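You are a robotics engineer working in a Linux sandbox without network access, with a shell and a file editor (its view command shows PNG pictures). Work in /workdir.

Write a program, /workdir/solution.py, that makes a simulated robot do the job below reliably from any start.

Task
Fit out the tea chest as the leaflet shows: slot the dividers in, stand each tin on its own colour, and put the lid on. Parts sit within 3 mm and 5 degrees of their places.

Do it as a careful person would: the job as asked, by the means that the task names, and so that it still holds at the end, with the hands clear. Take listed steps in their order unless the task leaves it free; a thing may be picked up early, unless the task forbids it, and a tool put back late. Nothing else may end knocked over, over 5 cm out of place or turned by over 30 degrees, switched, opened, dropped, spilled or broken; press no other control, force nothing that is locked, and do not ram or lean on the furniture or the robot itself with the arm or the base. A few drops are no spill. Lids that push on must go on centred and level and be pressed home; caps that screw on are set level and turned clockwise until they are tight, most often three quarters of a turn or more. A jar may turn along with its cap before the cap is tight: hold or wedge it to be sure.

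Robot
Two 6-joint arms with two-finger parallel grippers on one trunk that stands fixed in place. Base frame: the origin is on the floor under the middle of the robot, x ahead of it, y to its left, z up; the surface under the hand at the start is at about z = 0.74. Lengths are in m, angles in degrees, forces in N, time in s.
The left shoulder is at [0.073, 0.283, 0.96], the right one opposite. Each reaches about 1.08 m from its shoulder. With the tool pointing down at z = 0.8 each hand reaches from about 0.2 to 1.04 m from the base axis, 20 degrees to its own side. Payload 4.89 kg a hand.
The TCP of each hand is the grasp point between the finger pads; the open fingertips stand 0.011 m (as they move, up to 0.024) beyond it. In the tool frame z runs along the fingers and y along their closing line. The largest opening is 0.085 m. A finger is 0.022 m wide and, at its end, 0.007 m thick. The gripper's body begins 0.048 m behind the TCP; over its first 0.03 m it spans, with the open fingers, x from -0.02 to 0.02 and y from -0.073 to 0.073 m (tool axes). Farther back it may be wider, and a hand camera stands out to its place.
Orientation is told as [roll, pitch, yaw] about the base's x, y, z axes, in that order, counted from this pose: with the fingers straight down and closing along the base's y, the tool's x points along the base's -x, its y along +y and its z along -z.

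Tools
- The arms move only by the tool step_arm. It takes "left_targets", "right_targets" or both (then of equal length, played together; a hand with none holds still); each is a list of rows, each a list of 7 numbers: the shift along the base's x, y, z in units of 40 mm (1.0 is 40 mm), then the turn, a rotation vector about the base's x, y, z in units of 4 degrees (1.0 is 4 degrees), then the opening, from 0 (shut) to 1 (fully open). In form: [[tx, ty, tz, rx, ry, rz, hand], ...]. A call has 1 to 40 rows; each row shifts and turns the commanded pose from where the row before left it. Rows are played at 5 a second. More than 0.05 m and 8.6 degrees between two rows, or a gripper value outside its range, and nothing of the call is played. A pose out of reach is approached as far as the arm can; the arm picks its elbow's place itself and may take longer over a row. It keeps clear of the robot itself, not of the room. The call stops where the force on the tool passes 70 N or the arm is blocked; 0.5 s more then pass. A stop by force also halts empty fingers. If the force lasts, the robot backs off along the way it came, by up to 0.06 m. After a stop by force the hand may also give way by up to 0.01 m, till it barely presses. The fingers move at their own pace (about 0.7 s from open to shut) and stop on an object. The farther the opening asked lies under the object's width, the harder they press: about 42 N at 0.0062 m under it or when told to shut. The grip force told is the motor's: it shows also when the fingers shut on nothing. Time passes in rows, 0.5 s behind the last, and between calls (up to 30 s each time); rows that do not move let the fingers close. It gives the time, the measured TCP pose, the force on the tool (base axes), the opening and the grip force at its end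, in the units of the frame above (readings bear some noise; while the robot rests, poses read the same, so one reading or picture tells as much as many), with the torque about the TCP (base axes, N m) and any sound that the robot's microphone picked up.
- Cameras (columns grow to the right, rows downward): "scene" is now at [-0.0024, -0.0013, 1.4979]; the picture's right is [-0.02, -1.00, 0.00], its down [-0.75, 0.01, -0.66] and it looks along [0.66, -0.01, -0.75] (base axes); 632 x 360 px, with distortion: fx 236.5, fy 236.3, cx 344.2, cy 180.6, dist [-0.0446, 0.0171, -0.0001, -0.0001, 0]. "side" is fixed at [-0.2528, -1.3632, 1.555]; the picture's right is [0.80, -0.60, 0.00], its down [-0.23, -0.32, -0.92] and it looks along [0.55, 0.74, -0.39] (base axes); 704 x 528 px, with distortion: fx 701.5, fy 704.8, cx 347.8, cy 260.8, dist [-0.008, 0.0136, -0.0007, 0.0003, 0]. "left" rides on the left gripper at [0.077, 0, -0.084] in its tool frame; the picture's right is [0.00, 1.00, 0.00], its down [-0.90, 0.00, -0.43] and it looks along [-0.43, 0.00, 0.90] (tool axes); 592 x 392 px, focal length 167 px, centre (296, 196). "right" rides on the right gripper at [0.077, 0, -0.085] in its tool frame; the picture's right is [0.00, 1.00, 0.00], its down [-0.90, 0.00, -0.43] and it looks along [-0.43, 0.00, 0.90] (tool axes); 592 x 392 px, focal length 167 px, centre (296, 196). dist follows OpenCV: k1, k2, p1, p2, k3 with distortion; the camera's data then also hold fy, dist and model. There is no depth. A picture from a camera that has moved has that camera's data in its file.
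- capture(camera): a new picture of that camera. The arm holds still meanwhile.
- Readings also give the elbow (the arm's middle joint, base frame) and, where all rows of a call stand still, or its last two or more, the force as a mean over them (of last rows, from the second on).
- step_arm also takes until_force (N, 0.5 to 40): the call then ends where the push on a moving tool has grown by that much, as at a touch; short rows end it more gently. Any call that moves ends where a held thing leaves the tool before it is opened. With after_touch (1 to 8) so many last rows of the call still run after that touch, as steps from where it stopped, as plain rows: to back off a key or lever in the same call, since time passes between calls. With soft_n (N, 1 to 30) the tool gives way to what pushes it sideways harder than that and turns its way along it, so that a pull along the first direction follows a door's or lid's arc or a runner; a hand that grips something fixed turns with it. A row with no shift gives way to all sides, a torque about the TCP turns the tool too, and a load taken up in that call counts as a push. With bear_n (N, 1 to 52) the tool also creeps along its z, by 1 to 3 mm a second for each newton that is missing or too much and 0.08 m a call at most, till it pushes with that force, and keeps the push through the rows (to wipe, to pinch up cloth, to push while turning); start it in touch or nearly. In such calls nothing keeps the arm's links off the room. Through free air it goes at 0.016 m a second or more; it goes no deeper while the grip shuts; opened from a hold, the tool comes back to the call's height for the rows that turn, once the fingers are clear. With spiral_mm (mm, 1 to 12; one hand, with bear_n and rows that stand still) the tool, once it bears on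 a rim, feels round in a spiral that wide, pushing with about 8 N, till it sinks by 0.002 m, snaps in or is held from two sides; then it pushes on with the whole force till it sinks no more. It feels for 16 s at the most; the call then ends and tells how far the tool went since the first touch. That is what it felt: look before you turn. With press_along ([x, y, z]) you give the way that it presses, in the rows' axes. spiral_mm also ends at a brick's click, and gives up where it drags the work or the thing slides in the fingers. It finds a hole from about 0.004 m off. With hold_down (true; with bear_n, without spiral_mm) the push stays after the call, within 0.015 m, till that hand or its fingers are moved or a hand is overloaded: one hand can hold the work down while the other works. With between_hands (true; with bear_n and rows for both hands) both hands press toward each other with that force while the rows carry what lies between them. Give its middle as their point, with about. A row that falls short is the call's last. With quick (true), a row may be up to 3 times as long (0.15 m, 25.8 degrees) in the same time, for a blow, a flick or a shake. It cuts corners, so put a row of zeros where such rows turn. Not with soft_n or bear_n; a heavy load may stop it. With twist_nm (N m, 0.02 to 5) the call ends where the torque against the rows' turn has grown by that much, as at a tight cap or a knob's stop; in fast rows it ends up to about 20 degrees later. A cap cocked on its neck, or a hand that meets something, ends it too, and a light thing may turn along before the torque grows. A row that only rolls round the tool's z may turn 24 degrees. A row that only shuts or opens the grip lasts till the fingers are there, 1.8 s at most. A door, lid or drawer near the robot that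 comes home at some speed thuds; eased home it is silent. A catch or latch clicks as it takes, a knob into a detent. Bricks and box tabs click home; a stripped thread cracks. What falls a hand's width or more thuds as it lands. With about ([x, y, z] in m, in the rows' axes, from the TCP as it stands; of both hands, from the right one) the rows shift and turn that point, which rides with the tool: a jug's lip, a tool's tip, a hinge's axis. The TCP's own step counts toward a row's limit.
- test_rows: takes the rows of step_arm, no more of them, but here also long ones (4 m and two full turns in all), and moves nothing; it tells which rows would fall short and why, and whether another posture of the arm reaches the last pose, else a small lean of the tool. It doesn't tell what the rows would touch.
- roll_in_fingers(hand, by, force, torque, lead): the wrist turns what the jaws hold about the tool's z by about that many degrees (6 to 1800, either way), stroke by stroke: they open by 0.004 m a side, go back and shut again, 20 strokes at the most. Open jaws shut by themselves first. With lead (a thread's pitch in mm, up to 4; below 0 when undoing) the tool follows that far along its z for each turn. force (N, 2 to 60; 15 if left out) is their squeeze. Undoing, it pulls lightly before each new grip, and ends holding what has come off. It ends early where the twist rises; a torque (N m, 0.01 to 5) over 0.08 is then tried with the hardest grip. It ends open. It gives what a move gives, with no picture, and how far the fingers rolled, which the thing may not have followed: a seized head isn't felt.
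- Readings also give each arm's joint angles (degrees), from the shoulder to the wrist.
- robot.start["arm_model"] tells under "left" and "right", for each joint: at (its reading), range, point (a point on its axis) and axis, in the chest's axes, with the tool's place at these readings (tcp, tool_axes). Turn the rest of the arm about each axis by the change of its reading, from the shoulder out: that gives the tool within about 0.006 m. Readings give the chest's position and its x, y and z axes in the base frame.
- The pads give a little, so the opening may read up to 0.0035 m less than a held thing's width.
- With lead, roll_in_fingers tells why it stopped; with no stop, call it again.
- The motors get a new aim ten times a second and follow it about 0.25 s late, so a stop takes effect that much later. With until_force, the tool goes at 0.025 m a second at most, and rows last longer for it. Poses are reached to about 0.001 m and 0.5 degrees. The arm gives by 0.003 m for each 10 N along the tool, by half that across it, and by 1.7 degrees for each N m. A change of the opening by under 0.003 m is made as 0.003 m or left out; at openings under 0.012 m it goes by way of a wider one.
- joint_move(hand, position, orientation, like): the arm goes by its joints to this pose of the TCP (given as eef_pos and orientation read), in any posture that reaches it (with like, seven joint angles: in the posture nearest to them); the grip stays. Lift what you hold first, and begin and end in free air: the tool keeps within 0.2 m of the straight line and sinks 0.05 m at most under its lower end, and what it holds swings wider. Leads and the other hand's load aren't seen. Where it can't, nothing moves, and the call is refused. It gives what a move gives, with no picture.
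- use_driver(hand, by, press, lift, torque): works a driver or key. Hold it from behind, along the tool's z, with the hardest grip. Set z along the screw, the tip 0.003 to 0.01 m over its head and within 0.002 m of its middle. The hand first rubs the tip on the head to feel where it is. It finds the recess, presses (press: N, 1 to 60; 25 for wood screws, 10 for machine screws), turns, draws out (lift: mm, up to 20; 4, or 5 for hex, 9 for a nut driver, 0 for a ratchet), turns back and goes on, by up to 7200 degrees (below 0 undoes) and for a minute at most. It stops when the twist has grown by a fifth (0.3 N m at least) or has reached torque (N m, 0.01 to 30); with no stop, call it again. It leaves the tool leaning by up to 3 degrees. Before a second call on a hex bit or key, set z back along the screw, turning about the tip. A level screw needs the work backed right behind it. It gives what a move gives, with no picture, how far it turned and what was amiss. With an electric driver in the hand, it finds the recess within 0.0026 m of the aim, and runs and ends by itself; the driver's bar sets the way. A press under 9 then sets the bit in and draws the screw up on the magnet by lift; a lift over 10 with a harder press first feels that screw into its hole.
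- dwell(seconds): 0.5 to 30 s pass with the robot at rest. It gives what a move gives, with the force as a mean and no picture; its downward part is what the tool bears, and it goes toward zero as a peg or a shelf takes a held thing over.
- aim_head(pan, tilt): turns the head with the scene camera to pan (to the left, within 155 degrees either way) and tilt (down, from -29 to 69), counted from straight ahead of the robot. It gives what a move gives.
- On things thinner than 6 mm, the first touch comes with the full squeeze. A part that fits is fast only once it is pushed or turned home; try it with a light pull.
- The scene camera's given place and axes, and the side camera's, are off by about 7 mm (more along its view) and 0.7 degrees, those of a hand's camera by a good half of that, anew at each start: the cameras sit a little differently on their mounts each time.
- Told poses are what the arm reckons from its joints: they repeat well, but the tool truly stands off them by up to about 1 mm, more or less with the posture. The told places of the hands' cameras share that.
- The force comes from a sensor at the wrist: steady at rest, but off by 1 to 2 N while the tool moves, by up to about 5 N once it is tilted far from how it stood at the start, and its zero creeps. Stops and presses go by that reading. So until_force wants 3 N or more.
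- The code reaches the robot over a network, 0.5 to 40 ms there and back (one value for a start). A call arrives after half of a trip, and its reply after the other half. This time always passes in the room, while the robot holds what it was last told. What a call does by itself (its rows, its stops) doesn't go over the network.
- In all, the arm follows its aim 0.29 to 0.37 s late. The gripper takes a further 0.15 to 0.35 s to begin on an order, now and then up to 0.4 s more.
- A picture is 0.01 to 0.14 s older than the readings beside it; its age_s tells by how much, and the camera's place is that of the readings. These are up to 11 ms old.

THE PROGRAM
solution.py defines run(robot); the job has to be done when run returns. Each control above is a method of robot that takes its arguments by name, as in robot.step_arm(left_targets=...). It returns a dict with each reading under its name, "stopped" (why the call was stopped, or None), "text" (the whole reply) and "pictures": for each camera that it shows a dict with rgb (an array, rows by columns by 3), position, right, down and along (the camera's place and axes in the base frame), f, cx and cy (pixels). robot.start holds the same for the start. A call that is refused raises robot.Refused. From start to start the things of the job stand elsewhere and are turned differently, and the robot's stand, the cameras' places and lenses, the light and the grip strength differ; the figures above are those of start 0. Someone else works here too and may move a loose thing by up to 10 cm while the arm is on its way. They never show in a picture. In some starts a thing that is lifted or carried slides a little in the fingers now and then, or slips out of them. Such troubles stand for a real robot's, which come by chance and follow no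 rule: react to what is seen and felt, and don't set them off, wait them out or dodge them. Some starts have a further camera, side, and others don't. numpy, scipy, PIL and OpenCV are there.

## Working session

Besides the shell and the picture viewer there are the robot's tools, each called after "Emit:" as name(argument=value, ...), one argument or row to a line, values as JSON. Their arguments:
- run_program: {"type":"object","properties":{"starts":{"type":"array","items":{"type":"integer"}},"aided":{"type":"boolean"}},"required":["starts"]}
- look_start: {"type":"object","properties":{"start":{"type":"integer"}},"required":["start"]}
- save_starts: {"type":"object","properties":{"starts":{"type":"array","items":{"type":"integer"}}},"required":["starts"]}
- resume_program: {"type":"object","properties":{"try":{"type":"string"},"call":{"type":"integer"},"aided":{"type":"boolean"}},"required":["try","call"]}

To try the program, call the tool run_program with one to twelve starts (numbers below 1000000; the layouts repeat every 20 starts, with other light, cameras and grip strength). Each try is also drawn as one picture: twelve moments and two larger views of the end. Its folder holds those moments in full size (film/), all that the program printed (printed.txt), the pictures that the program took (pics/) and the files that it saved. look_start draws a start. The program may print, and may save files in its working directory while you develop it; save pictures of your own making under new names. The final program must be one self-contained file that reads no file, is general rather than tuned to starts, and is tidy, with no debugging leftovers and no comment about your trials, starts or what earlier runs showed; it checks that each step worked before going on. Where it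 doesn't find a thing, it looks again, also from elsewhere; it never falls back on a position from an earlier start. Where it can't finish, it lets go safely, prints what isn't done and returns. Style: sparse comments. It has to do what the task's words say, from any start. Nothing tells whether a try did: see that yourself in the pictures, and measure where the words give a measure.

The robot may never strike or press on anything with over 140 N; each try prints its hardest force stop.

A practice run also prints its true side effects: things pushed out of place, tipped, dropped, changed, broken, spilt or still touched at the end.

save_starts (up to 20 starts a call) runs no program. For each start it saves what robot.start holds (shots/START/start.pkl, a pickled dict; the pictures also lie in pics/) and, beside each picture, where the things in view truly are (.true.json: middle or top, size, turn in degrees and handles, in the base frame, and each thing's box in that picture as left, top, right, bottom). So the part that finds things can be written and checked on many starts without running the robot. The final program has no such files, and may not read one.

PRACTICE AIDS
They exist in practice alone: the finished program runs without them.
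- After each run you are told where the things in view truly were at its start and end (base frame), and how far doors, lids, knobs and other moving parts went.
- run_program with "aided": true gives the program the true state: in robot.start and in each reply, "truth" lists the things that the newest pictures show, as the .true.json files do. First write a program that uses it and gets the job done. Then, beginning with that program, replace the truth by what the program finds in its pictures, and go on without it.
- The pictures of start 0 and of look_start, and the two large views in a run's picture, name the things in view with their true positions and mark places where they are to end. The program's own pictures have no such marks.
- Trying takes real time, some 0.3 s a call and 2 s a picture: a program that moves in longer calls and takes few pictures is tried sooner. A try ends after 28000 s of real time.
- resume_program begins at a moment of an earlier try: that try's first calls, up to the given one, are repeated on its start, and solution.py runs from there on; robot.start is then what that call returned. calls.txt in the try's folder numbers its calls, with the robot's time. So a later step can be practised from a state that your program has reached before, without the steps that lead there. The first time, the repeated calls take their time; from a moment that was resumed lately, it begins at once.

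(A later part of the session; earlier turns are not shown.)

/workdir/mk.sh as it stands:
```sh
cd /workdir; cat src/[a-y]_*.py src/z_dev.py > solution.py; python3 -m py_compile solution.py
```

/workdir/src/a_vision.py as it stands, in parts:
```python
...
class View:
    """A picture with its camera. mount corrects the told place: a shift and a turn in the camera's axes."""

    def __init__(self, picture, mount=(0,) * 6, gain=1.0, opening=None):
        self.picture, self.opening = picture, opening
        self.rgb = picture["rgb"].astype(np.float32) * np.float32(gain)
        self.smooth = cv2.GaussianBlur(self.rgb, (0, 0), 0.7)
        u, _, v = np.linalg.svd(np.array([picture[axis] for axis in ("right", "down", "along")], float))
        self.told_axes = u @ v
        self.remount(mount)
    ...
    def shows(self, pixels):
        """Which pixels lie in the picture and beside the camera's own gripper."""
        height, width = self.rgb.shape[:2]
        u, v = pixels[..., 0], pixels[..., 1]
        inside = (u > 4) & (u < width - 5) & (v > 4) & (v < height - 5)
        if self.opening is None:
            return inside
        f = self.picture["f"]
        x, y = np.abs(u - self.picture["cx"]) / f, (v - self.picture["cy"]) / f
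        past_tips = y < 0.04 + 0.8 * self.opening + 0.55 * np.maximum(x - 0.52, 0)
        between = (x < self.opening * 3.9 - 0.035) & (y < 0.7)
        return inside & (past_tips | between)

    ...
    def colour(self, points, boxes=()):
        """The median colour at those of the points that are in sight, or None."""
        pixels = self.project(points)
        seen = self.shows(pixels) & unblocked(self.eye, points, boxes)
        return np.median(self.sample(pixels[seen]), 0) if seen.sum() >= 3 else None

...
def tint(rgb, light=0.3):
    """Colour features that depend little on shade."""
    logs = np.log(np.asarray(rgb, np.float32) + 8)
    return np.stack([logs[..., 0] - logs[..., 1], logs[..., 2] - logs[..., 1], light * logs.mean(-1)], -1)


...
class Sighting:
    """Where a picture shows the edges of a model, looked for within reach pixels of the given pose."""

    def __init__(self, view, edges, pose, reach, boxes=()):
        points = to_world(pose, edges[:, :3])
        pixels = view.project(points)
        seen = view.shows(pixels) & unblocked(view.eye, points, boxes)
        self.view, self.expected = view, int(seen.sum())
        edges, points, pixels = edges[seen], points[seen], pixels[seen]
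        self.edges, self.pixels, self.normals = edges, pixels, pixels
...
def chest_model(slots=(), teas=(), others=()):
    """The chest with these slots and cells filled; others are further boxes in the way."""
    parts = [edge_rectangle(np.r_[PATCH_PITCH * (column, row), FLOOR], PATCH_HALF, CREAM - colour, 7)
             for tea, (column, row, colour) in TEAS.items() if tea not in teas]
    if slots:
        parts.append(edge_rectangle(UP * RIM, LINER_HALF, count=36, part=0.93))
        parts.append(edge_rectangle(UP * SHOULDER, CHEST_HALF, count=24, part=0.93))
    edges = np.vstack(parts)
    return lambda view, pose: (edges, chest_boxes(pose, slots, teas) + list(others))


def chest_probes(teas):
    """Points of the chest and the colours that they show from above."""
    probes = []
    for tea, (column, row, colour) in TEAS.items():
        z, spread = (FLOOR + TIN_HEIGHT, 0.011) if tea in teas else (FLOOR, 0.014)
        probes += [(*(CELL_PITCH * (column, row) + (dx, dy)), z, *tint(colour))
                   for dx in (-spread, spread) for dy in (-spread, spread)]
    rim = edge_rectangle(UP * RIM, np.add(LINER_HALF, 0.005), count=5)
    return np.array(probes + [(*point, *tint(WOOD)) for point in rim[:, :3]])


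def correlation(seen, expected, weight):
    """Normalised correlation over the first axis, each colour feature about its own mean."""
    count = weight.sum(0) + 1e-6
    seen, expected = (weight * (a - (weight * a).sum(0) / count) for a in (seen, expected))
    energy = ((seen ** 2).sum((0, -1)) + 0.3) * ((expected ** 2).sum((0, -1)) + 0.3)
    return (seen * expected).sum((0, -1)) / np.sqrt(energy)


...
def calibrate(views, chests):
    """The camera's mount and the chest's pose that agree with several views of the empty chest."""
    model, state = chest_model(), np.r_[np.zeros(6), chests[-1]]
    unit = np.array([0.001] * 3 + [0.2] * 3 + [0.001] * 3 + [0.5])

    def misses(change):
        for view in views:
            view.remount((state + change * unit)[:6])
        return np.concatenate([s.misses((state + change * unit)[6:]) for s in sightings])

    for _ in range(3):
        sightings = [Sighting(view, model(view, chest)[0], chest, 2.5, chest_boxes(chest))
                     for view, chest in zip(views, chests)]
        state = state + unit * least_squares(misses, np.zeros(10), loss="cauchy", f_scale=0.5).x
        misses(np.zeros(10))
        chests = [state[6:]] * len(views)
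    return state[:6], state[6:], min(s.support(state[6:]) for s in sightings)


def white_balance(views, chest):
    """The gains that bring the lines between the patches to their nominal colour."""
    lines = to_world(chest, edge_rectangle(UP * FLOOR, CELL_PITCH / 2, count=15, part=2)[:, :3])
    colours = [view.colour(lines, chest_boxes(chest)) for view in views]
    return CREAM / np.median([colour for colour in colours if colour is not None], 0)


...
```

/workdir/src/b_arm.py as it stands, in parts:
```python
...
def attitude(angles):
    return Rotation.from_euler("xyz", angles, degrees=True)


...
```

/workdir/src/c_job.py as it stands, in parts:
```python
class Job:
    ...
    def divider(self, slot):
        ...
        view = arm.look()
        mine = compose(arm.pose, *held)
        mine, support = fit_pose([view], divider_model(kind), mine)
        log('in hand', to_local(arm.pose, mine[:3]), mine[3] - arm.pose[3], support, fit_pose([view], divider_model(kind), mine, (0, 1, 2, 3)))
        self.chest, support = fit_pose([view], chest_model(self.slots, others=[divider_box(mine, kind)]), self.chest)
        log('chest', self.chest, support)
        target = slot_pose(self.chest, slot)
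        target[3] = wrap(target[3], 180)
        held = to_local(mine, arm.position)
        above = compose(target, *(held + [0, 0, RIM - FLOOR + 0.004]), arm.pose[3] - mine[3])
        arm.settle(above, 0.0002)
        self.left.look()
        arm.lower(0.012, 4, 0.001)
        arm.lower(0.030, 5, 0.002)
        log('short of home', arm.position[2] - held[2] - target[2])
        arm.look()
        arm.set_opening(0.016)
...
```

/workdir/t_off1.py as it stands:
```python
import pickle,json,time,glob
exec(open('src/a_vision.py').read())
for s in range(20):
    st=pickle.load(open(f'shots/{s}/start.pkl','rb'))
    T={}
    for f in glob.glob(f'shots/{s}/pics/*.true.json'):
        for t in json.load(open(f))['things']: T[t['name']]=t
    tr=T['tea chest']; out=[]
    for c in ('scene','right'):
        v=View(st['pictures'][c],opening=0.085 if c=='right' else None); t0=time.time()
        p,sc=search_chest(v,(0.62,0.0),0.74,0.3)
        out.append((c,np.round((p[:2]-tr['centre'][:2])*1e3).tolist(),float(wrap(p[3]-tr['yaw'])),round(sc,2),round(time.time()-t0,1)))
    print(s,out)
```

View /workdir/v/a.png

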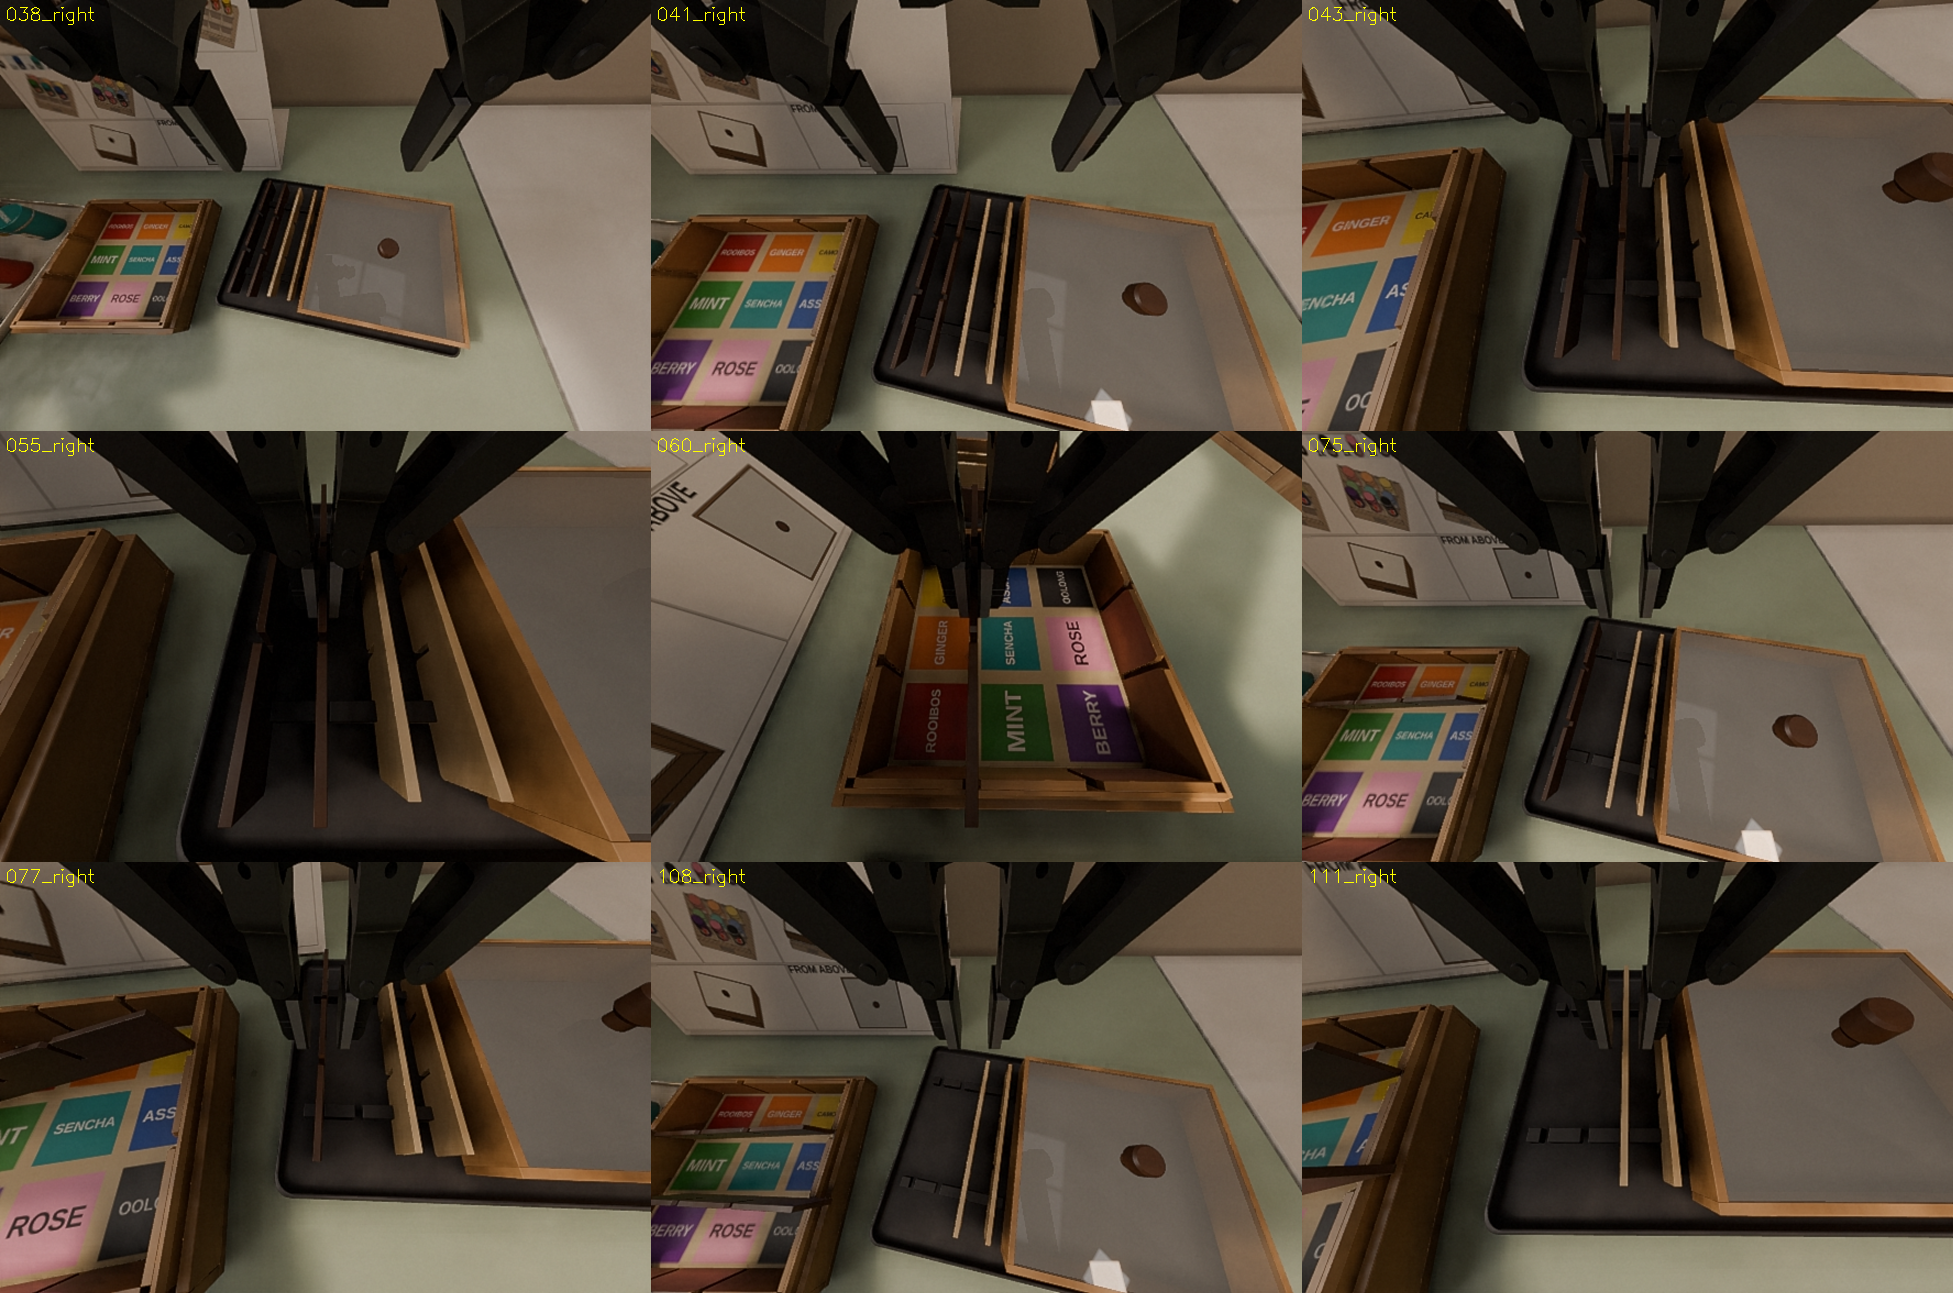

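```bash
cd /workdir && mkdir -p old && cp -r src old/src1 && mv cal0* lib0.py r?.py t_off1.py old/ && rm src/a_vision.py src/b_arm.py src/c_job.py && cat > src/a_base.py <<'E'
"""Fits out the tea chest in the leaflet's order: long dividers, short dividers, tins row by row, lid.

Lengths are in metres and angles in degrees. A thing's pose is that of the middle of its foot.
"""
import cv2
import numpy as np
from scipy.optimize import least_squares
from scipy.spatial.transform import Rotation

TABLE_Z = 0.74
TRAY_FLOOR = 0.004

CHEST_HALF = (0.105, 0.099)
LINER_HALF = (0.091, 0.085)
LIP_HALF = (0.0995, 0.0935)
FLOOR, SHOULDER, RIM = 0.008, 0.034, 0.0426
CELL_PITCH = np.array([0.062, 0.058])
PATCH_PITCH = np.array([0.06186, 0.05783])
PATCH_HALF = (0.0254, 0.0237)

DIVIDER_LENGTH = {"long": 0.189, "short": 0.177}
DIVIDER_HEIGHT, DIVIDER_THICKNESS = 0.032, 0.004
# Kind, middle and direction of each divider in the chest's frame.
SLOTS = [("long", 0, 0.029, 0), ("long", 0, -0.029, 0), ("short", 0.031, 0, 90), ("short", -0.031, 0, 90)]

TIN_RADIUS, TIN_HEIGHT = 0.022, 0.056
# Column, row and colour of each tea's patch, in the order of the leaflet.
TEAS = {
    "camomile": (1, 1, (140, 110, 22)),
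    "ginger": (0, 1, (150, 70, 14)),
    "rooibos": (-1, 1, (112, 28, 18)),
    "assam": (1, 0, (36, 62, 104)),
    "sencha": (0, 0, (30, 88, 78)),
    "mint": (-1, 0, (46, 82, 28)),
    "oolong": (1, -1, (30, 28, 26)),
    "rose": (0, -1, (138, 82, 86)),
    "berry": (-1, -1, (56, 28, 60)),
}

LID_HALF = (0.105, 0.099)
LID_WALL, LID_HEIGHT, KNOB_TOP = 0.005, 0.039, 0.064

CREAM = np.array([150.0, 122.0, 88.0])
WOOD = np.array([132.0, 92.0, 57.0])
DIVIDER_COLOUR = {"long": np.array([66.0, 45.0, 34.0]), "short": np.array([165.0, 137.0, 108.0])}

UP = np.array([0.0, 0.0, 1.0])


class Trouble(Exception):
    """Something that keeps the job from going on."""


# ---------------------------------------------------------------- geometry

def wrap(angle, period=360):
    return (angle + period / 2) % period - period / 2


class Pose:
    """A place and an attitude. The yaw isn't wrapped, so that it tells how far a wrist is wound."""

    def __init__(self, x=0.0, y=0.0, z=0.0, yaw=0.0, pitch=0.0, roll=0.0):
        self.values = np.array([x, y, z, yaw, pitch, roll], float)
        self.x, self.y, self.z, self.yaw, self.pitch, self.roll = self.values
        self.place = self.values[:3]
        self.axes = Rotation.from_euler("ZYX", self.values[3:], degrees=True).as_matrix()

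    @staticmethod
    def of(place, axes, near_yaw):
        yaw, pitch, roll = Rotation.from_matrix(axes).as_euler("ZYX", degrees=True)
        return Pose(*place, near_yaw + wrap(yaw - near_yaw), pitch, roll)

    def __mul__(self, other):
        return Pose.of(self.world(other.place), self.axes @ other.axes, self.yaw + other.yaw)

    def __invert__(self):
        return Pose.of(self.local(np.zeros(3)), self.axes.T, -self.yaw)

    def world(self, points):
        return np.asarray(points, float) @ self.axes.T + self.place

    def local(self, points):
        return (np.asarray(points, float) - self.place) @ self.axes

    def but(self, **changes):
        return Pose(**{**dict(zip(("x", "y", "z", "yaw", "pitch", "roll"), self.values)), **changes})

    def raised(self, height):
        return self.but(z=self.z + height)

    def apart(self, other):
        return float(np.hypot(self.x - other.x, self.y - other.y))


def cell_pose(chest, tea):
    return chest * Pose(*(CELL_PITCH * TEAS[tea][:2]), FLOOR)


def slot_pose(chest, slot):
    _, x, y, yaw = slot
    return chest * Pose(x, y, FLOOR, yaw)


def box(pose, half_x, half_y, height):
    return pose, np.array([-half_x, -half_y, 0]), np.array([half_x, half_y, height])


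def divider_box(pose, kind):
    return box(pose, DIVIDER_LENGTH[kind] / 2 + 0.001, DIVIDER_THICKNESS, DIVIDER_HEIGHT + 0.001)


def tin_boxes(pose):
    return [box(pose * Pose(yaw=yaw), TIN_RADIUS + 0.001, 0.01, TIN_HEIGHT + 0.001) for yaw in (0, 45, 90, 135)]


def unblocked(eye, points, boxes):
    """Which points are seen from the eye past all the boxes."""
    clear = np.ones(len(points), bool)
    for pose, low, high in boxes:
        start = pose.local(eye)
        ray = pose.local(points) - start
        ray[np.abs(ray) < 1e-9] = 1e-9
        a, b = (low - start) / ray, (high - start) / ray
        enter, leave = np.minimum(a, b).max(1), np.maximum(a, b).min(1)
        clear &= (enter > leave) | (enter > 0.985) | (leave < 0)
    return clear


def outside(points, boxes, margin=0.0):
    """Which points lie, seen from above, beside all the boxes."""
    clear = np.ones(points.shape[:-1], bool)
    for pose, _, high in boxes:
        clear &= (np.abs(pose.local(points))[..., :2] > high[:2] + margin).any(-1)
    return clear


E
cat > src/b_pictures.py <<'E'
# ---------------------------------------------------------------- pictures

class View:
    """A picture with its camera. mount corrects the told place: a shift and a turn in the camera's axes."""

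    def __init__(self, picture, mount=(0,) * 6, gain=1.0, opening=None):
        self.picture, self.opening = picture, opening
        self.rgb = picture["rgb"].astype(np.float32) * np.float32(gain)
        self.smooth = cv2.GaussianBlur(self.rgb, (0, 0), 0.7)
        u, _, v = np.linalg.svd(np.array([picture[axis] for axis in ("right", "down", "along")], float))
        self.told_axes = u @ v
        self.remount(mount)

    def remount(self, mount):
        self.eye = np.asarray(self.picture["position"], float) + np.asarray(mount[:3]) @ self.told_axes
        self.axes = Rotation.from_rotvec(mount[3:], degrees=True).as_matrix() @ self.told_axes

    def project(self, points):
        picture = self.picture
        seen = (np.asarray(points, float) - self.eye) @ self.axes.T
        xy = seen[..., :2] / np.maximum(seen[..., 2:], 1e-4)
        if picture.get("dist") is not None:
            r2 = np.minimum((xy ** 2).sum(-1, keepdims=True), 3)
            xy = xy * (1 + picture["dist"][0] * r2 + picture["dist"][1] * r2 ** 2)
        return xy * [picture["f"], picture.get("fy", picture["f"])] + [picture["cx"] - 0.5, picture["cy"] - 0.5]

    def shows(self, pixels):
        """Which pixels lie in the picture and beside the camera's own gripper."""
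        height, width = self.rgb.shape[:2]
        u, v = pixels[..., 0], pixels[..., 1]
        inside = (u > 4) & (u < width - 5) & (v > 4) & (v < height - 5)
        if self.opening is None:
            return inside
        f = self.picture["f"]
        x, y = np.abs(u - self.picture["cx"]) / f, (v - self.picture["cy"]) / f
        past_tips = y < 0.04 + 0.8 * self.opening + 0.55 * np.maximum(x - 0.52, 0)
        between = (x < self.opening * 3.9 - 0.035) & (y < 0.7)
        return inside & (past_tips | between)

    def sees(self, points, boxes=()):
        return self.shows(self.project(points)) & unblocked(self.eye, points, boxes)

    def sample(self, pixels, sharp=False):
        grid = np.clip(pixels, -9, 9999).astype(np.float32).reshape(len(pixels), -1, 2)
        image = self.rgb if sharp else self.smooth
        colours = cv2.remap(image, grid[..., 0], grid[..., 1], cv2.INTER_LINEAR, borderMode=cv2.BORDER_REPLICATE)
        return colours.reshape(*pixels.shape[:-1], 3)

    def colour(self, points, boxes=()):
        """The median colour at those of the points that are in sight, or None."""
        seen = self.sees(points, boxes)
        return np.median(self.sample(self.project(points[seen])), 0) if seen.sum() >= 3 else None

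    def plan(self, middle, half, step):
        """The level plane around a pose as a map, x along the columns and y along the rows.

        Returns its points, their colours and which of them the picture shows.
        """
        axis = np.arange(-round(half / step), round(half / step) + 1) * step
        x, y = np.meshgrid(middle.x + axis, middle.y + axis)
        points = np.stack([x, y, np.full_like(x, middle.z)], -1)
        pixels = self.project(points)
        return points, self.sample(pixels, sharp=True), self.shows(pixels)


def tint(rgb, light=0.3):
    """Colour features that depend little on shade."""
    logs = np.log(np.asarray(rgb, np.float32) + 8)
    return np.stack([logs[..., 0] - logs[..., 1], logs[..., 2] - logs[..., 1], light * logs.mean(-1)], -1)


def likeness(rgb, colour, spread, light=0.3):
    return np.exp(-((tint(rgb, light) - tint(colour, light)) ** 2).sum(-1) / (2 * spread ** 2))


# ---------------------------------------------------------------- edge fitting
# An edge model is an array of rows: point, tangent, outward direction, colour step outward (zeros: any step).

def edge_line(start, end, outward, contrast=(0, 0, 0), count=9):
    start, end = np.array(start, float), np.array(end, float)
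    tangent = (end - start) / np.linalg.norm(end - start)
    step = np.array(contrast, float) / max(np.linalg.norm(contrast), 1e-9)
    return np.hstack([np.linspace(start, end, count), np.tile(np.r_[tangent, outward, step], (count, 1))])


def edge_rectangle(middle, half, contrast=(0, 0, 0), count=9, part=0.8):
    sides = []
    for outward in np.array([[1.0, 0, 0], [0, 1, 0], [-1, 0, 0], [0, -1, 0]]):
        centre = middle + outward * [*half, 0]
        along = np.cross(UP, outward) * [*half, 0] * part
        sides.append(edge_line(centre - along, centre + along, outward, contrast, count))
    return np.vstack(sides)


def circle(count):
    angles = np.arange(count) * 2 * np.pi / count
    return np.c_[np.cos(angles), np.sin(angles), np.zeros(count)]


def edge_circle(radius, height, count=72):
    outward = circle(count)
    return np.hstack([radius * outward + height * UP, np.cross(UP, outward), outward, 0 * outward])


class Sighting:
    """Where a picture shows the edges of a model, looked for within reach pixels of the given pose."""

    def __init__(self, view, edges, pose, reach, boxes=()):
        edges = edges[view.sees(pose.world(edges[:, :3]), boxes)]
        points = pose.world(edges[:, :3])
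        pixels = view.project(points)
        self.view, self.expected = view, len(edges)
        self.edges, self.pixels, self.normals = edges, pixels, pixels
        if not self.expected:
            return
        along, outward = (view.project(points + 1e-4 * edges[:, k:k + 3] @ pose.axes.T) - pixels for k in (3, 6))
        along /= np.linalg.norm(along, axis=1, keepdims=True) + 1e-12
        normals = along[:, ::-1] * [1, -1]
        normals *= np.sign((normals * outward).sum(1, keepdims=True))
        offsets = np.arange(-reach - 0.75, reach + 0.76, 0.25)
        line = pixels[:, None] + offsets[:, None] * normals[:, None]
        profile = sum(view.sample(line + shift * along[:, None]) for shift in (-1, 0, 1)) / 3
        slope, offsets = profile[:, 6:] - profile[:, :-6], offsets[3:-3]
        signed = (slope * edges[:, None, 9:]).sum(-1)
        strength = np.where(edges[:, 9:].any(1)[:, None], signed, np.linalg.norm(slope, axis=-1))
        peaks = np.zeros_like(strength)
        middle = strength[:, 1:-1]
        peaks[:, 1:-1] = middle * (middle >= strength[:, :-2]) * (middle >= strength[:, 2:])
        best = (peaks * (1 - 0.5 * (offsets / reach) ** 2)).argmax(1)
        top = peaks[np.arange(len(best)), best]
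        weight = np.clip(strength - 0.7 * top[:, None], 0, None) * (np.abs(offsets - offsets[best, None]) < 1.6)
        shift = (weight * offsets).sum(1) / (weight.sum(1) + 1e-9)
        found = top > 3
        self.edges, self.normals = edges[found], normals[found]
        self.pixels = (pixels + shift[:, None] * normals)[found]

    def misses(self, pose):
        return ((self.view.project(pose.world(self.edges[:, :3])) - self.pixels) * self.normals).sum(1)

    def support(self, pose):
        return (np.abs(self.misses(pose)) < 0.8).sum() / max(self.expected, 1)


def fit_pose(views, model, pose, free=("x", "y", "yaw"), reaches=(6, 4, 2.5, 2.5)):
    """Fits the free parts of a pose, in its own axes. model(pose) gives edges and the boxes that may hide them.

    Returns the pose and the share of its visible edges that the pictures bear out.
    """
    unit = np.array([0.001 if name in ("x", "y", "z") else 0.5 for name in free])

    def shifted(change):
        return pose * Pose(**dict(zip(free, change * unit)))

    def misses(change):
        trial = shifted(change)
        return np.concatenate([sighting.misses(trial) for sighting in sightings] + [0.02 * change])

    for reach in reaches:
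        edges, boxes = model(pose)
        sightings = [Sighting(view, edges, pose, reach, boxes) for view in views]
        if sum(len(sighting.edges) for sighting in sightings) < 10:
            return pose, 0.0
        pose = shifted(least_squares(misses, np.zeros(len(free)), loss="cauchy", f_scale=reach / 6).x)
    return pose, min(sighting.support(pose) for sighting in sightings)


E
cat > src/c_chest.py <<'E'
# ---------------------------------------------------------------- the chest

def chest_boxes(chest, slots=(), teas=()):
    boxes = []
    for axis, yaw in ((0, 0), (1, 90), (0, 180), (1, 270)):
        inner, outer = LINER_HALF[axis] - 0.0005, LIP_HALF[axis] - 0.001
        wall = chest * Pose(yaw=yaw) * Pose((inner + outer) / 2)
        boxes.append(box(wall, (outer - inner) / 2, LIP_HALF[1 - axis], RIM))
    boxes += [divider_box(slot_pose(chest, slot), slot[0]) for slot in slots]
    return boxes + [part for tea in teas for part in tin_boxes(cell_pose(chest, tea))]


def chest_model(slots=(), teas=(), others=()):
    """The chest with these slots and cells filled; others are further boxes in the way."""
    parts = [edge_rectangle(np.r_[PATCH_PITCH * (column, row), FLOOR], PATCH_HALF, CREAM - colour, 7)
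             for tea, (column, row, colour) in TEAS.items() if tea not in teas]
    if slots:
        parts.append(edge_rectangle(UP * RIM, LINER_HALF, count=36, part=0.93))
        parts.append(edge_rectangle(UP * SHOULDER, CHEST_HALF, count=24, part=0.93))
    edges = np.vstack(parts)
    return lambda pose: (edges, chest_boxes(pose, slots, teas) + list(others))


def chest_probes(teas):
    """Points of the chest and the colours that they show from above."""
    probes = []
    for tea, (column, row, colour) in TEAS.items():
        z, spread = (FLOOR + TIN_HEIGHT, 0.011) if tea in teas else (FLOOR, 0.014)
        probes += [(*(CELL_PITCH * (column, row) + (dx, dy)), z, *tint(colour))
                   for dx in (-spread, spread) for dy in (-spread, spread)]
    rim = edge_rectangle(UP * RIM, np.add(LINER_HALF, 0.005), count=5)
    return np.array(probes + [(*point, *tint(WOOD)) for point in rim[:, :3]])


def correlation(seen, expected, weight):
    """Normalised correlation over the first axis, each colour feature about its own mean."""
    count = weight.sum(0) + 1e-6
    seen, expected = (weight * (a - (weight * a).sum(0) / count) for a in (seen, expected))
    energy = ((seen ** 2).sum((0, -1)) + 0.3) * ((expected ** 2).sum((0, -1)) + 0.3)
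    return (seen * expected).sum((0, -1)) / np.sqrt(energy)


def search_chest(view, near, half, teas=(), yaws=np.arange(-180, 180, 10), step=0.006):
    """The pose at which the picture is most like the chest, and how like it is."""
    probes, margin = chest_probes(teas), int(0.15 / step)
    maps = {}
    for z in set(probes[:, 2]):
        points, rgb, valid = view.plan(near.raised(z), half + margin * step, step)
        maps[z] = tint(cv2.blur(rgb, (3, 3))), valid[..., None].astype(np.float32)
    size = len(points) - 2 * margin
    best, best_score = near, -1
    for yaw in yaws:
        corners = np.round(Pose(yaw=yaw).world(probes[:, :3]) / step).astype(int) + margin
        seen, weight = (np.array([maps[z][k][row:row + size, column:column + size]
                                  for z, (column, row, _) in zip(probes[:, 2], corners)]) for k in (0, 1))
        score = correlation(seen, probes[:, None, None, 3:].astype(np.float32), weight)
        score *= np.minimum(weight.mean((0, -1)) / 0.6, 1)
        row, column = np.unravel_index(score.argmax(), score.shape)
        if score[row, column] > best_score:
            best, best_score = Pose(*points[row + margin, column + margin, :2], near.z, yaw), score[row, column]
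    if step > 0.003:
        return search_chest(view, best, 0.012, teas, best.yaw + np.arange(-10, 11, 2), 0.002)
    return best, float(best_score)


def calibrate(views, chests):
    """The camera's mount and the chest's pose that agree with several views of the empty chest."""
    model, state = chest_model(), np.r_[np.zeros(6), chests[-1].values[:4]]
    unit = np.array([0.001] * 3 + [0.2] * 3 + [0.001] * 3 + [0.5])

    def misses(change):
        trial = state + change * unit
        for view in views:
            view.remount(trial[:6])
        return np.concatenate([sighting.misses(Pose(*trial[6:])) for sighting in sightings])

    for _ in range(3):
        sightings = [Sighting(view, model(chest)[0], chest, 2.5, chest_boxes(chest))
                     for view, chest in zip(views, chests)]
        state = state + unit * least_squares(misses, np.zeros(10), loss="cauchy", f_scale=0.5).x
        misses(np.zeros(10))
        chests = [Pose(*state[6:])] * len(views)
    return state[:6], chests[0], min(sighting.support(chests[0]) for sighting in sightings)


def white_balance(views, chest):
    """The gains that bring the lines between the patches to their nominal colour."""
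    lines = chest.world(edge_rectangle(UP * FLOOR, CELL_PITCH / 2, count=15, part=2)[:, :3])
    colours = [view.colour(lines, chest_boxes(chest)) for view in views]
    return CREAM / np.median([colour for colour in colours if colour is not None], 0)


E
cat > src/g_arm.py <<'E'
# ---------------------------------------------------------------- the arms

MAX_OPENING = 0.085
CAMERA = Pose(-0.077, 0, 0.084)


def tip_depth(opening):
    """How far the fingertips stand beyond the TCP."""
    return 0.024 - 0.013 * (opening / MAX_OPENING) ** 2.7


def eye_at(eye):
    """The pose of the hand that puts its camera at this pose."""
    return eye * ~CAMERA


class Arm:
    def __init__(self, robot, side):
        self.robot, self.side = robot, side
        self.mount, self.gain = np.zeros(6), 1.0
        self.read(robot.start)
        self.aim, self.asked_opening = self.pose, MAX_OPENING

    def read(self, reply):
        self.pose = Pose(*reply[self.side + "_eef_pos"], *reply[self.side + "_orientation"][::-1])
        self.opening = reply[self.side + "_width"]
        self.force = np.array(reply[self.side + "_wrist_force"], float)

    def path(self, stops, stride):
        """Poses from the present aim through the stops, a row apart."""
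        poses = [self.aim]
        for stop in stops:
            change = stop.values - poses[-1].values
            count = max(np.linalg.norm(change[:3]) / stride, np.linalg.norm(change[3:]) / min(stride * 500, 7.5), 1)
            poses += [Pose(*values) for values in np.linspace(poses[-1].values, stop.values, int(np.ceil(count)) + 1)[1:]]
        return poses

    def play(self, poses, **options):
        """Goes through the poses; tells why it was stopped, if it was."""
        for first in range(0, len(poses) - 1, 40):
            part = poses[first:first + 41]
            rows = [[*((b.place - a.place) / 0.04).tolist(),
                     *(Rotation.from_matrix(b.axes @ a.axes.T).as_rotvec(degrees=True) / 4).tolist(),
                     self.asked_opening / MAX_OPENING] for a, b in zip(part, part[1:])]
            reply = self.robot.step_arm(**{self.side + "_targets": rows}, **options)
            self.read(reply)
            self.aim = part[-1]
            if reply["stopped"]:
                self.aim = self.pose
                if "row's line" in reply["stopped"]:
                    line = np.vstack([np.linspace(a.values, b.values, 20) for a, b in zip(part, part[1:])])
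                    gaps = (line - self.pose.values) * [1, 1, 1, 0.001, 0.001, 0.001]
                    self.aim = Pose(*line[np.linalg.norm(gaps, axis=1).argmin()])
                return reply["stopped"]
        return None

    def move(self, *stops, stride=0.03, rest=2):
        stopped = self.play(self.path(stops + stops[-1:] * rest, stride))
        if stopped:
            raise Trouble(f"the {self.side} arm was stopped: {stopped}")

    def feel(self, *stops, force, stride=0.004):
        """Goes slowly through the stops until it meets this force; tells whether it did."""
        return bool(self.play(self.path(stops, stride), until_force=force))

    def travel(self, stop, height, stride=0.03):
        """Goes to a pose, crossing over at no less than this height."""
        stops = [stop]
        if stop.apart(self.aim) > 0.012 or abs(stop.yaw - self.aim.yaw) > 8:
            if stop.z < height:
                stops.insert(0, stop.but(z=height))
            if self.aim.z < height - 0.003:
                stops.insert(0, self.aim.but(z=height))
        self.move(*stops, stride=stride)

    def set_opening(self, opening):
        self.asked_opening = float(opening)
        self.play([self.aim] * 4)

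    def look(self):
        picture = self.robot.capture(camera=self.side)["pictures"][self.side]
        return View(picture, self.mount, self.gain, self.opening)


E
cat > src/h_job.py <<'E'
class Job:
    def __init__(self, robot):
        self.robot = robot
        self.left, self.right = Arm(robot, "left"), Arm(robot, "right")
        self.table = TABLE_Z
        self.chest = None
        self.slots, self.teas = [], []

    def park(self, arm):
        side = 1 if arm is self.left else -1
        arm.travel(Pose(0.56, self.chest.y + side * 0.31, self.table + 0.26), self.table + 0.16)

    def calibrate(self, arm):
        views, chests = [], []
        for back, height, yaw, pitch in ((0.06, 0.22, 0, 0), (0.06, 0.18, 70, 0), (0, 0.22, 0, 15), (0.06, 0.18, -70, 0), (0.11, 0.15, 0, -22)):
            arm.move(eye_at(self.chest.but(z=self.table, yaw=yaw) * Pose(-back, 0, height, pitch=pitch)), rest=3)
            view = arm.look()
            pose, score = search_chest(view, self.chest.but(z=self.table), 0.12)
            pose, support = fit_pose([view], chest_model(), pose, ("x", "y", "z", "yaw"))
            log('calib view', pose, score, support)
            self.chest = pose
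            views.append(view); chests.append(pose)
        arm.mount, self.chest, support = calibrate(views, chests)
        arm.gain = white_balance(views, self.chest)
        self.table = self.chest.z
        log('mount', arm.mount, self.chest, support, arm.gain)

    def run(self):
        T = self.table
        self.chest, score = search_chest(View(self.robot.start["pictures"]["scene"]), Pose(0.62, 0, T), 0.3)
        self.park(self.right)
        self.calibrate(self.left)
        a = self.left
        y = self.chest.y + 0.28
        tag('tin survey'); a.move(eye_at(Pose(0.56, y, T + 0.30))); a.look()
        a.move(eye_at(Pose(0.66, y, T + 0.30, pitch=8))); a.look()
        a.move(eye_at(Pose(0.62, y - 0.04, T + 0.36, pitch=0))); a.look()
        rng = np.random.default_rng(int(self.chest.x * 1e5))
        for tea in rng.permutation(list(TEAS))[:3]:
            tin = truth(tea)[0]
            tag('tin first', tea); a.asked_opening = 0.085
            a.travel(eye_at(tin.but(yaw=0) * Pose(-0.04, 0, 0.056 + 0.15)), T + 0.12); a.look()
            tag('tin pre', tea); a.asked_opening = 0.06
            a.travel(tin.but(yaw=rng.uniform(-90, 90)).raised(0.056 + 0.035), T + 0.12); a.look()
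        a.asked_opening = 0.085
        self.park(a)
        tag('calib')
        a = self.right
        self.calibrate(a)
        y = self.chest.y - 0.28
        tag('rack survey'); a.move(eye_at(Pose(0.60, y, T + 0.30))); a.look()
        a.move(eye_at(Pose(0.60, y + 0.06, T + 0.24))); a.look()
        for kind in ('long', 'short'):
            d = max(truth(kind), key=lambda p: p.y)
            d = d.but(yaw=wrap(d.yaw, 180))
            tag('divider pre', kind); a.asked_opening = 0.016
            a.travel(d * Pose(rng.uniform(-.006, .006), rng.uniform(-.002, .002), 0.08), T + 0.11); a.look()
        lid = truth('lid')[0]
        tag('lid pre'); a.asked_opening = 0.05
        a.travel(lid.but(yaw=wrap(lid.yaw, 90)).raised(0.064 + 0.04), T + 0.13); a.look()


def run(robot):
    Job(robot).run()
E
cat > src/z_dev.py <<'E'


# ======================= practice only =======================
import pickle as _pickle, traceback as _tb, time as _time
np.set_printoptions(precision=4, suppress=True, linewidth=200)
Pose.__repr__ = lambda p: "<%.1f %.1f %.1f | %.1f %.1f %.1f>" % (*(p.place * 1000), *p.values[3:])
_S = dict(views=[], n=0, truth={}, t=0, last=None, tag=('calib',), out=[], multi={})
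def _p(*a):
    _S['out'].append(' '.join(str(x) for x in a))
def log(*a):
    _p(f"[{_S['n']} {_S['t']:.0f}s]", *[round(float(x), 4) if isinstance(x, (float, np.floating)) else x for x in a])
def tag(*a):
    _S['tag'] = a
def truth(name):
    ts = [t for k, v in _S['multi'].items() if name in k for t in v]
    return [Pose(*t['centre'][:2], t['foot_top_z'][0], t['yaw']) for t in ts]
class _Spy:
    def __init__(s, r): s._r, s.start, s.Refused = r, r.start, r.Refused; s._truth(r.start)
    def _truth(s, o):
        ts = o.get('truth') or []
        for k in {t['name'] for t in ts}:
            _S['multi'][k] = [t for t in ts if t['name'] == k]
        for t in ts:
            k = t['name']; v = (t['centre'], t['yaw'], t['tilt'])
            olds = _S['truth'].setdefault(k, [])
            if any(np.linalg.norm(np.subtract(old[0], v[0])) < 0.0018 and abs(old[1] - v[1]) < 2 for old in olds): continue
            if _S['n']: _p('      TRUTH', k, v)
            if 'divider' not in k: olds.clear()
            olds.append(v)
        if ts: _S['last'] = ts
    def __getattr__(s, name):
        def call(**kw):
            o = getattr(s._r, name)(**kw); _S['n'] += 1; _S['t'] = o.get('time_s', _S['t'])
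            if name == 'step_arm':
                h = 'left' if 'left_targets' in kw else 'right'
                known = ('time_s', 'left', 'right', 'chest', 'head')
                extra = [l[:150] for l in o['text'].split('\n') if not l.startswith(known)]
                _p(f"   {_S['n']} {h[0]} {len(kw[h+'_targets'])}r", o[h+'_eef_pos'], o[h+'_orientation'], 'w', o[h+'_width'], o[h+'_gripper_force'], 'F', o[h+'_wrist_force'], o[h+'_wrist_torque'], *extra)
            s._truth(o)
            return o
        return call
_look = Arm.look
def _look2(self):
    v = _look(self)
    name = f"w{_S['n']:03d}_{self.side[0]}.png"
    cv2.imwrite(name, v.picture['rgb'][..., ::-1])
    _S['views'].append(dict(n=_S['n'], file=name, side=self.side, picture={k: x for k, x in v.picture.items() if k != 'rgb'}, mount=self.mount, gain=self.gain, opening=self.opening, pose=self.pose.values, truth=_S['last'], tag=_S['tag']))
    return v
Arm.look = _look2
_run = run
def run(robot):
    t0 = _time.process_time()
    try: _run(_Spy(robot))
    except Exception: _p(_tb.format_exc()); print(_tb.format_exc()[-400:])
    finally:
        _pickle.dump(_S['views'], open('views.pkl', 'wb'))
        open('log.txt', 'w').write('\n'.join(_S['out']) + '\n')
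        print('END calls', _S['n'], 'cpu', round(_time.process_time() - t0))
E
sh mk.sh
```

```text
(no output)
```

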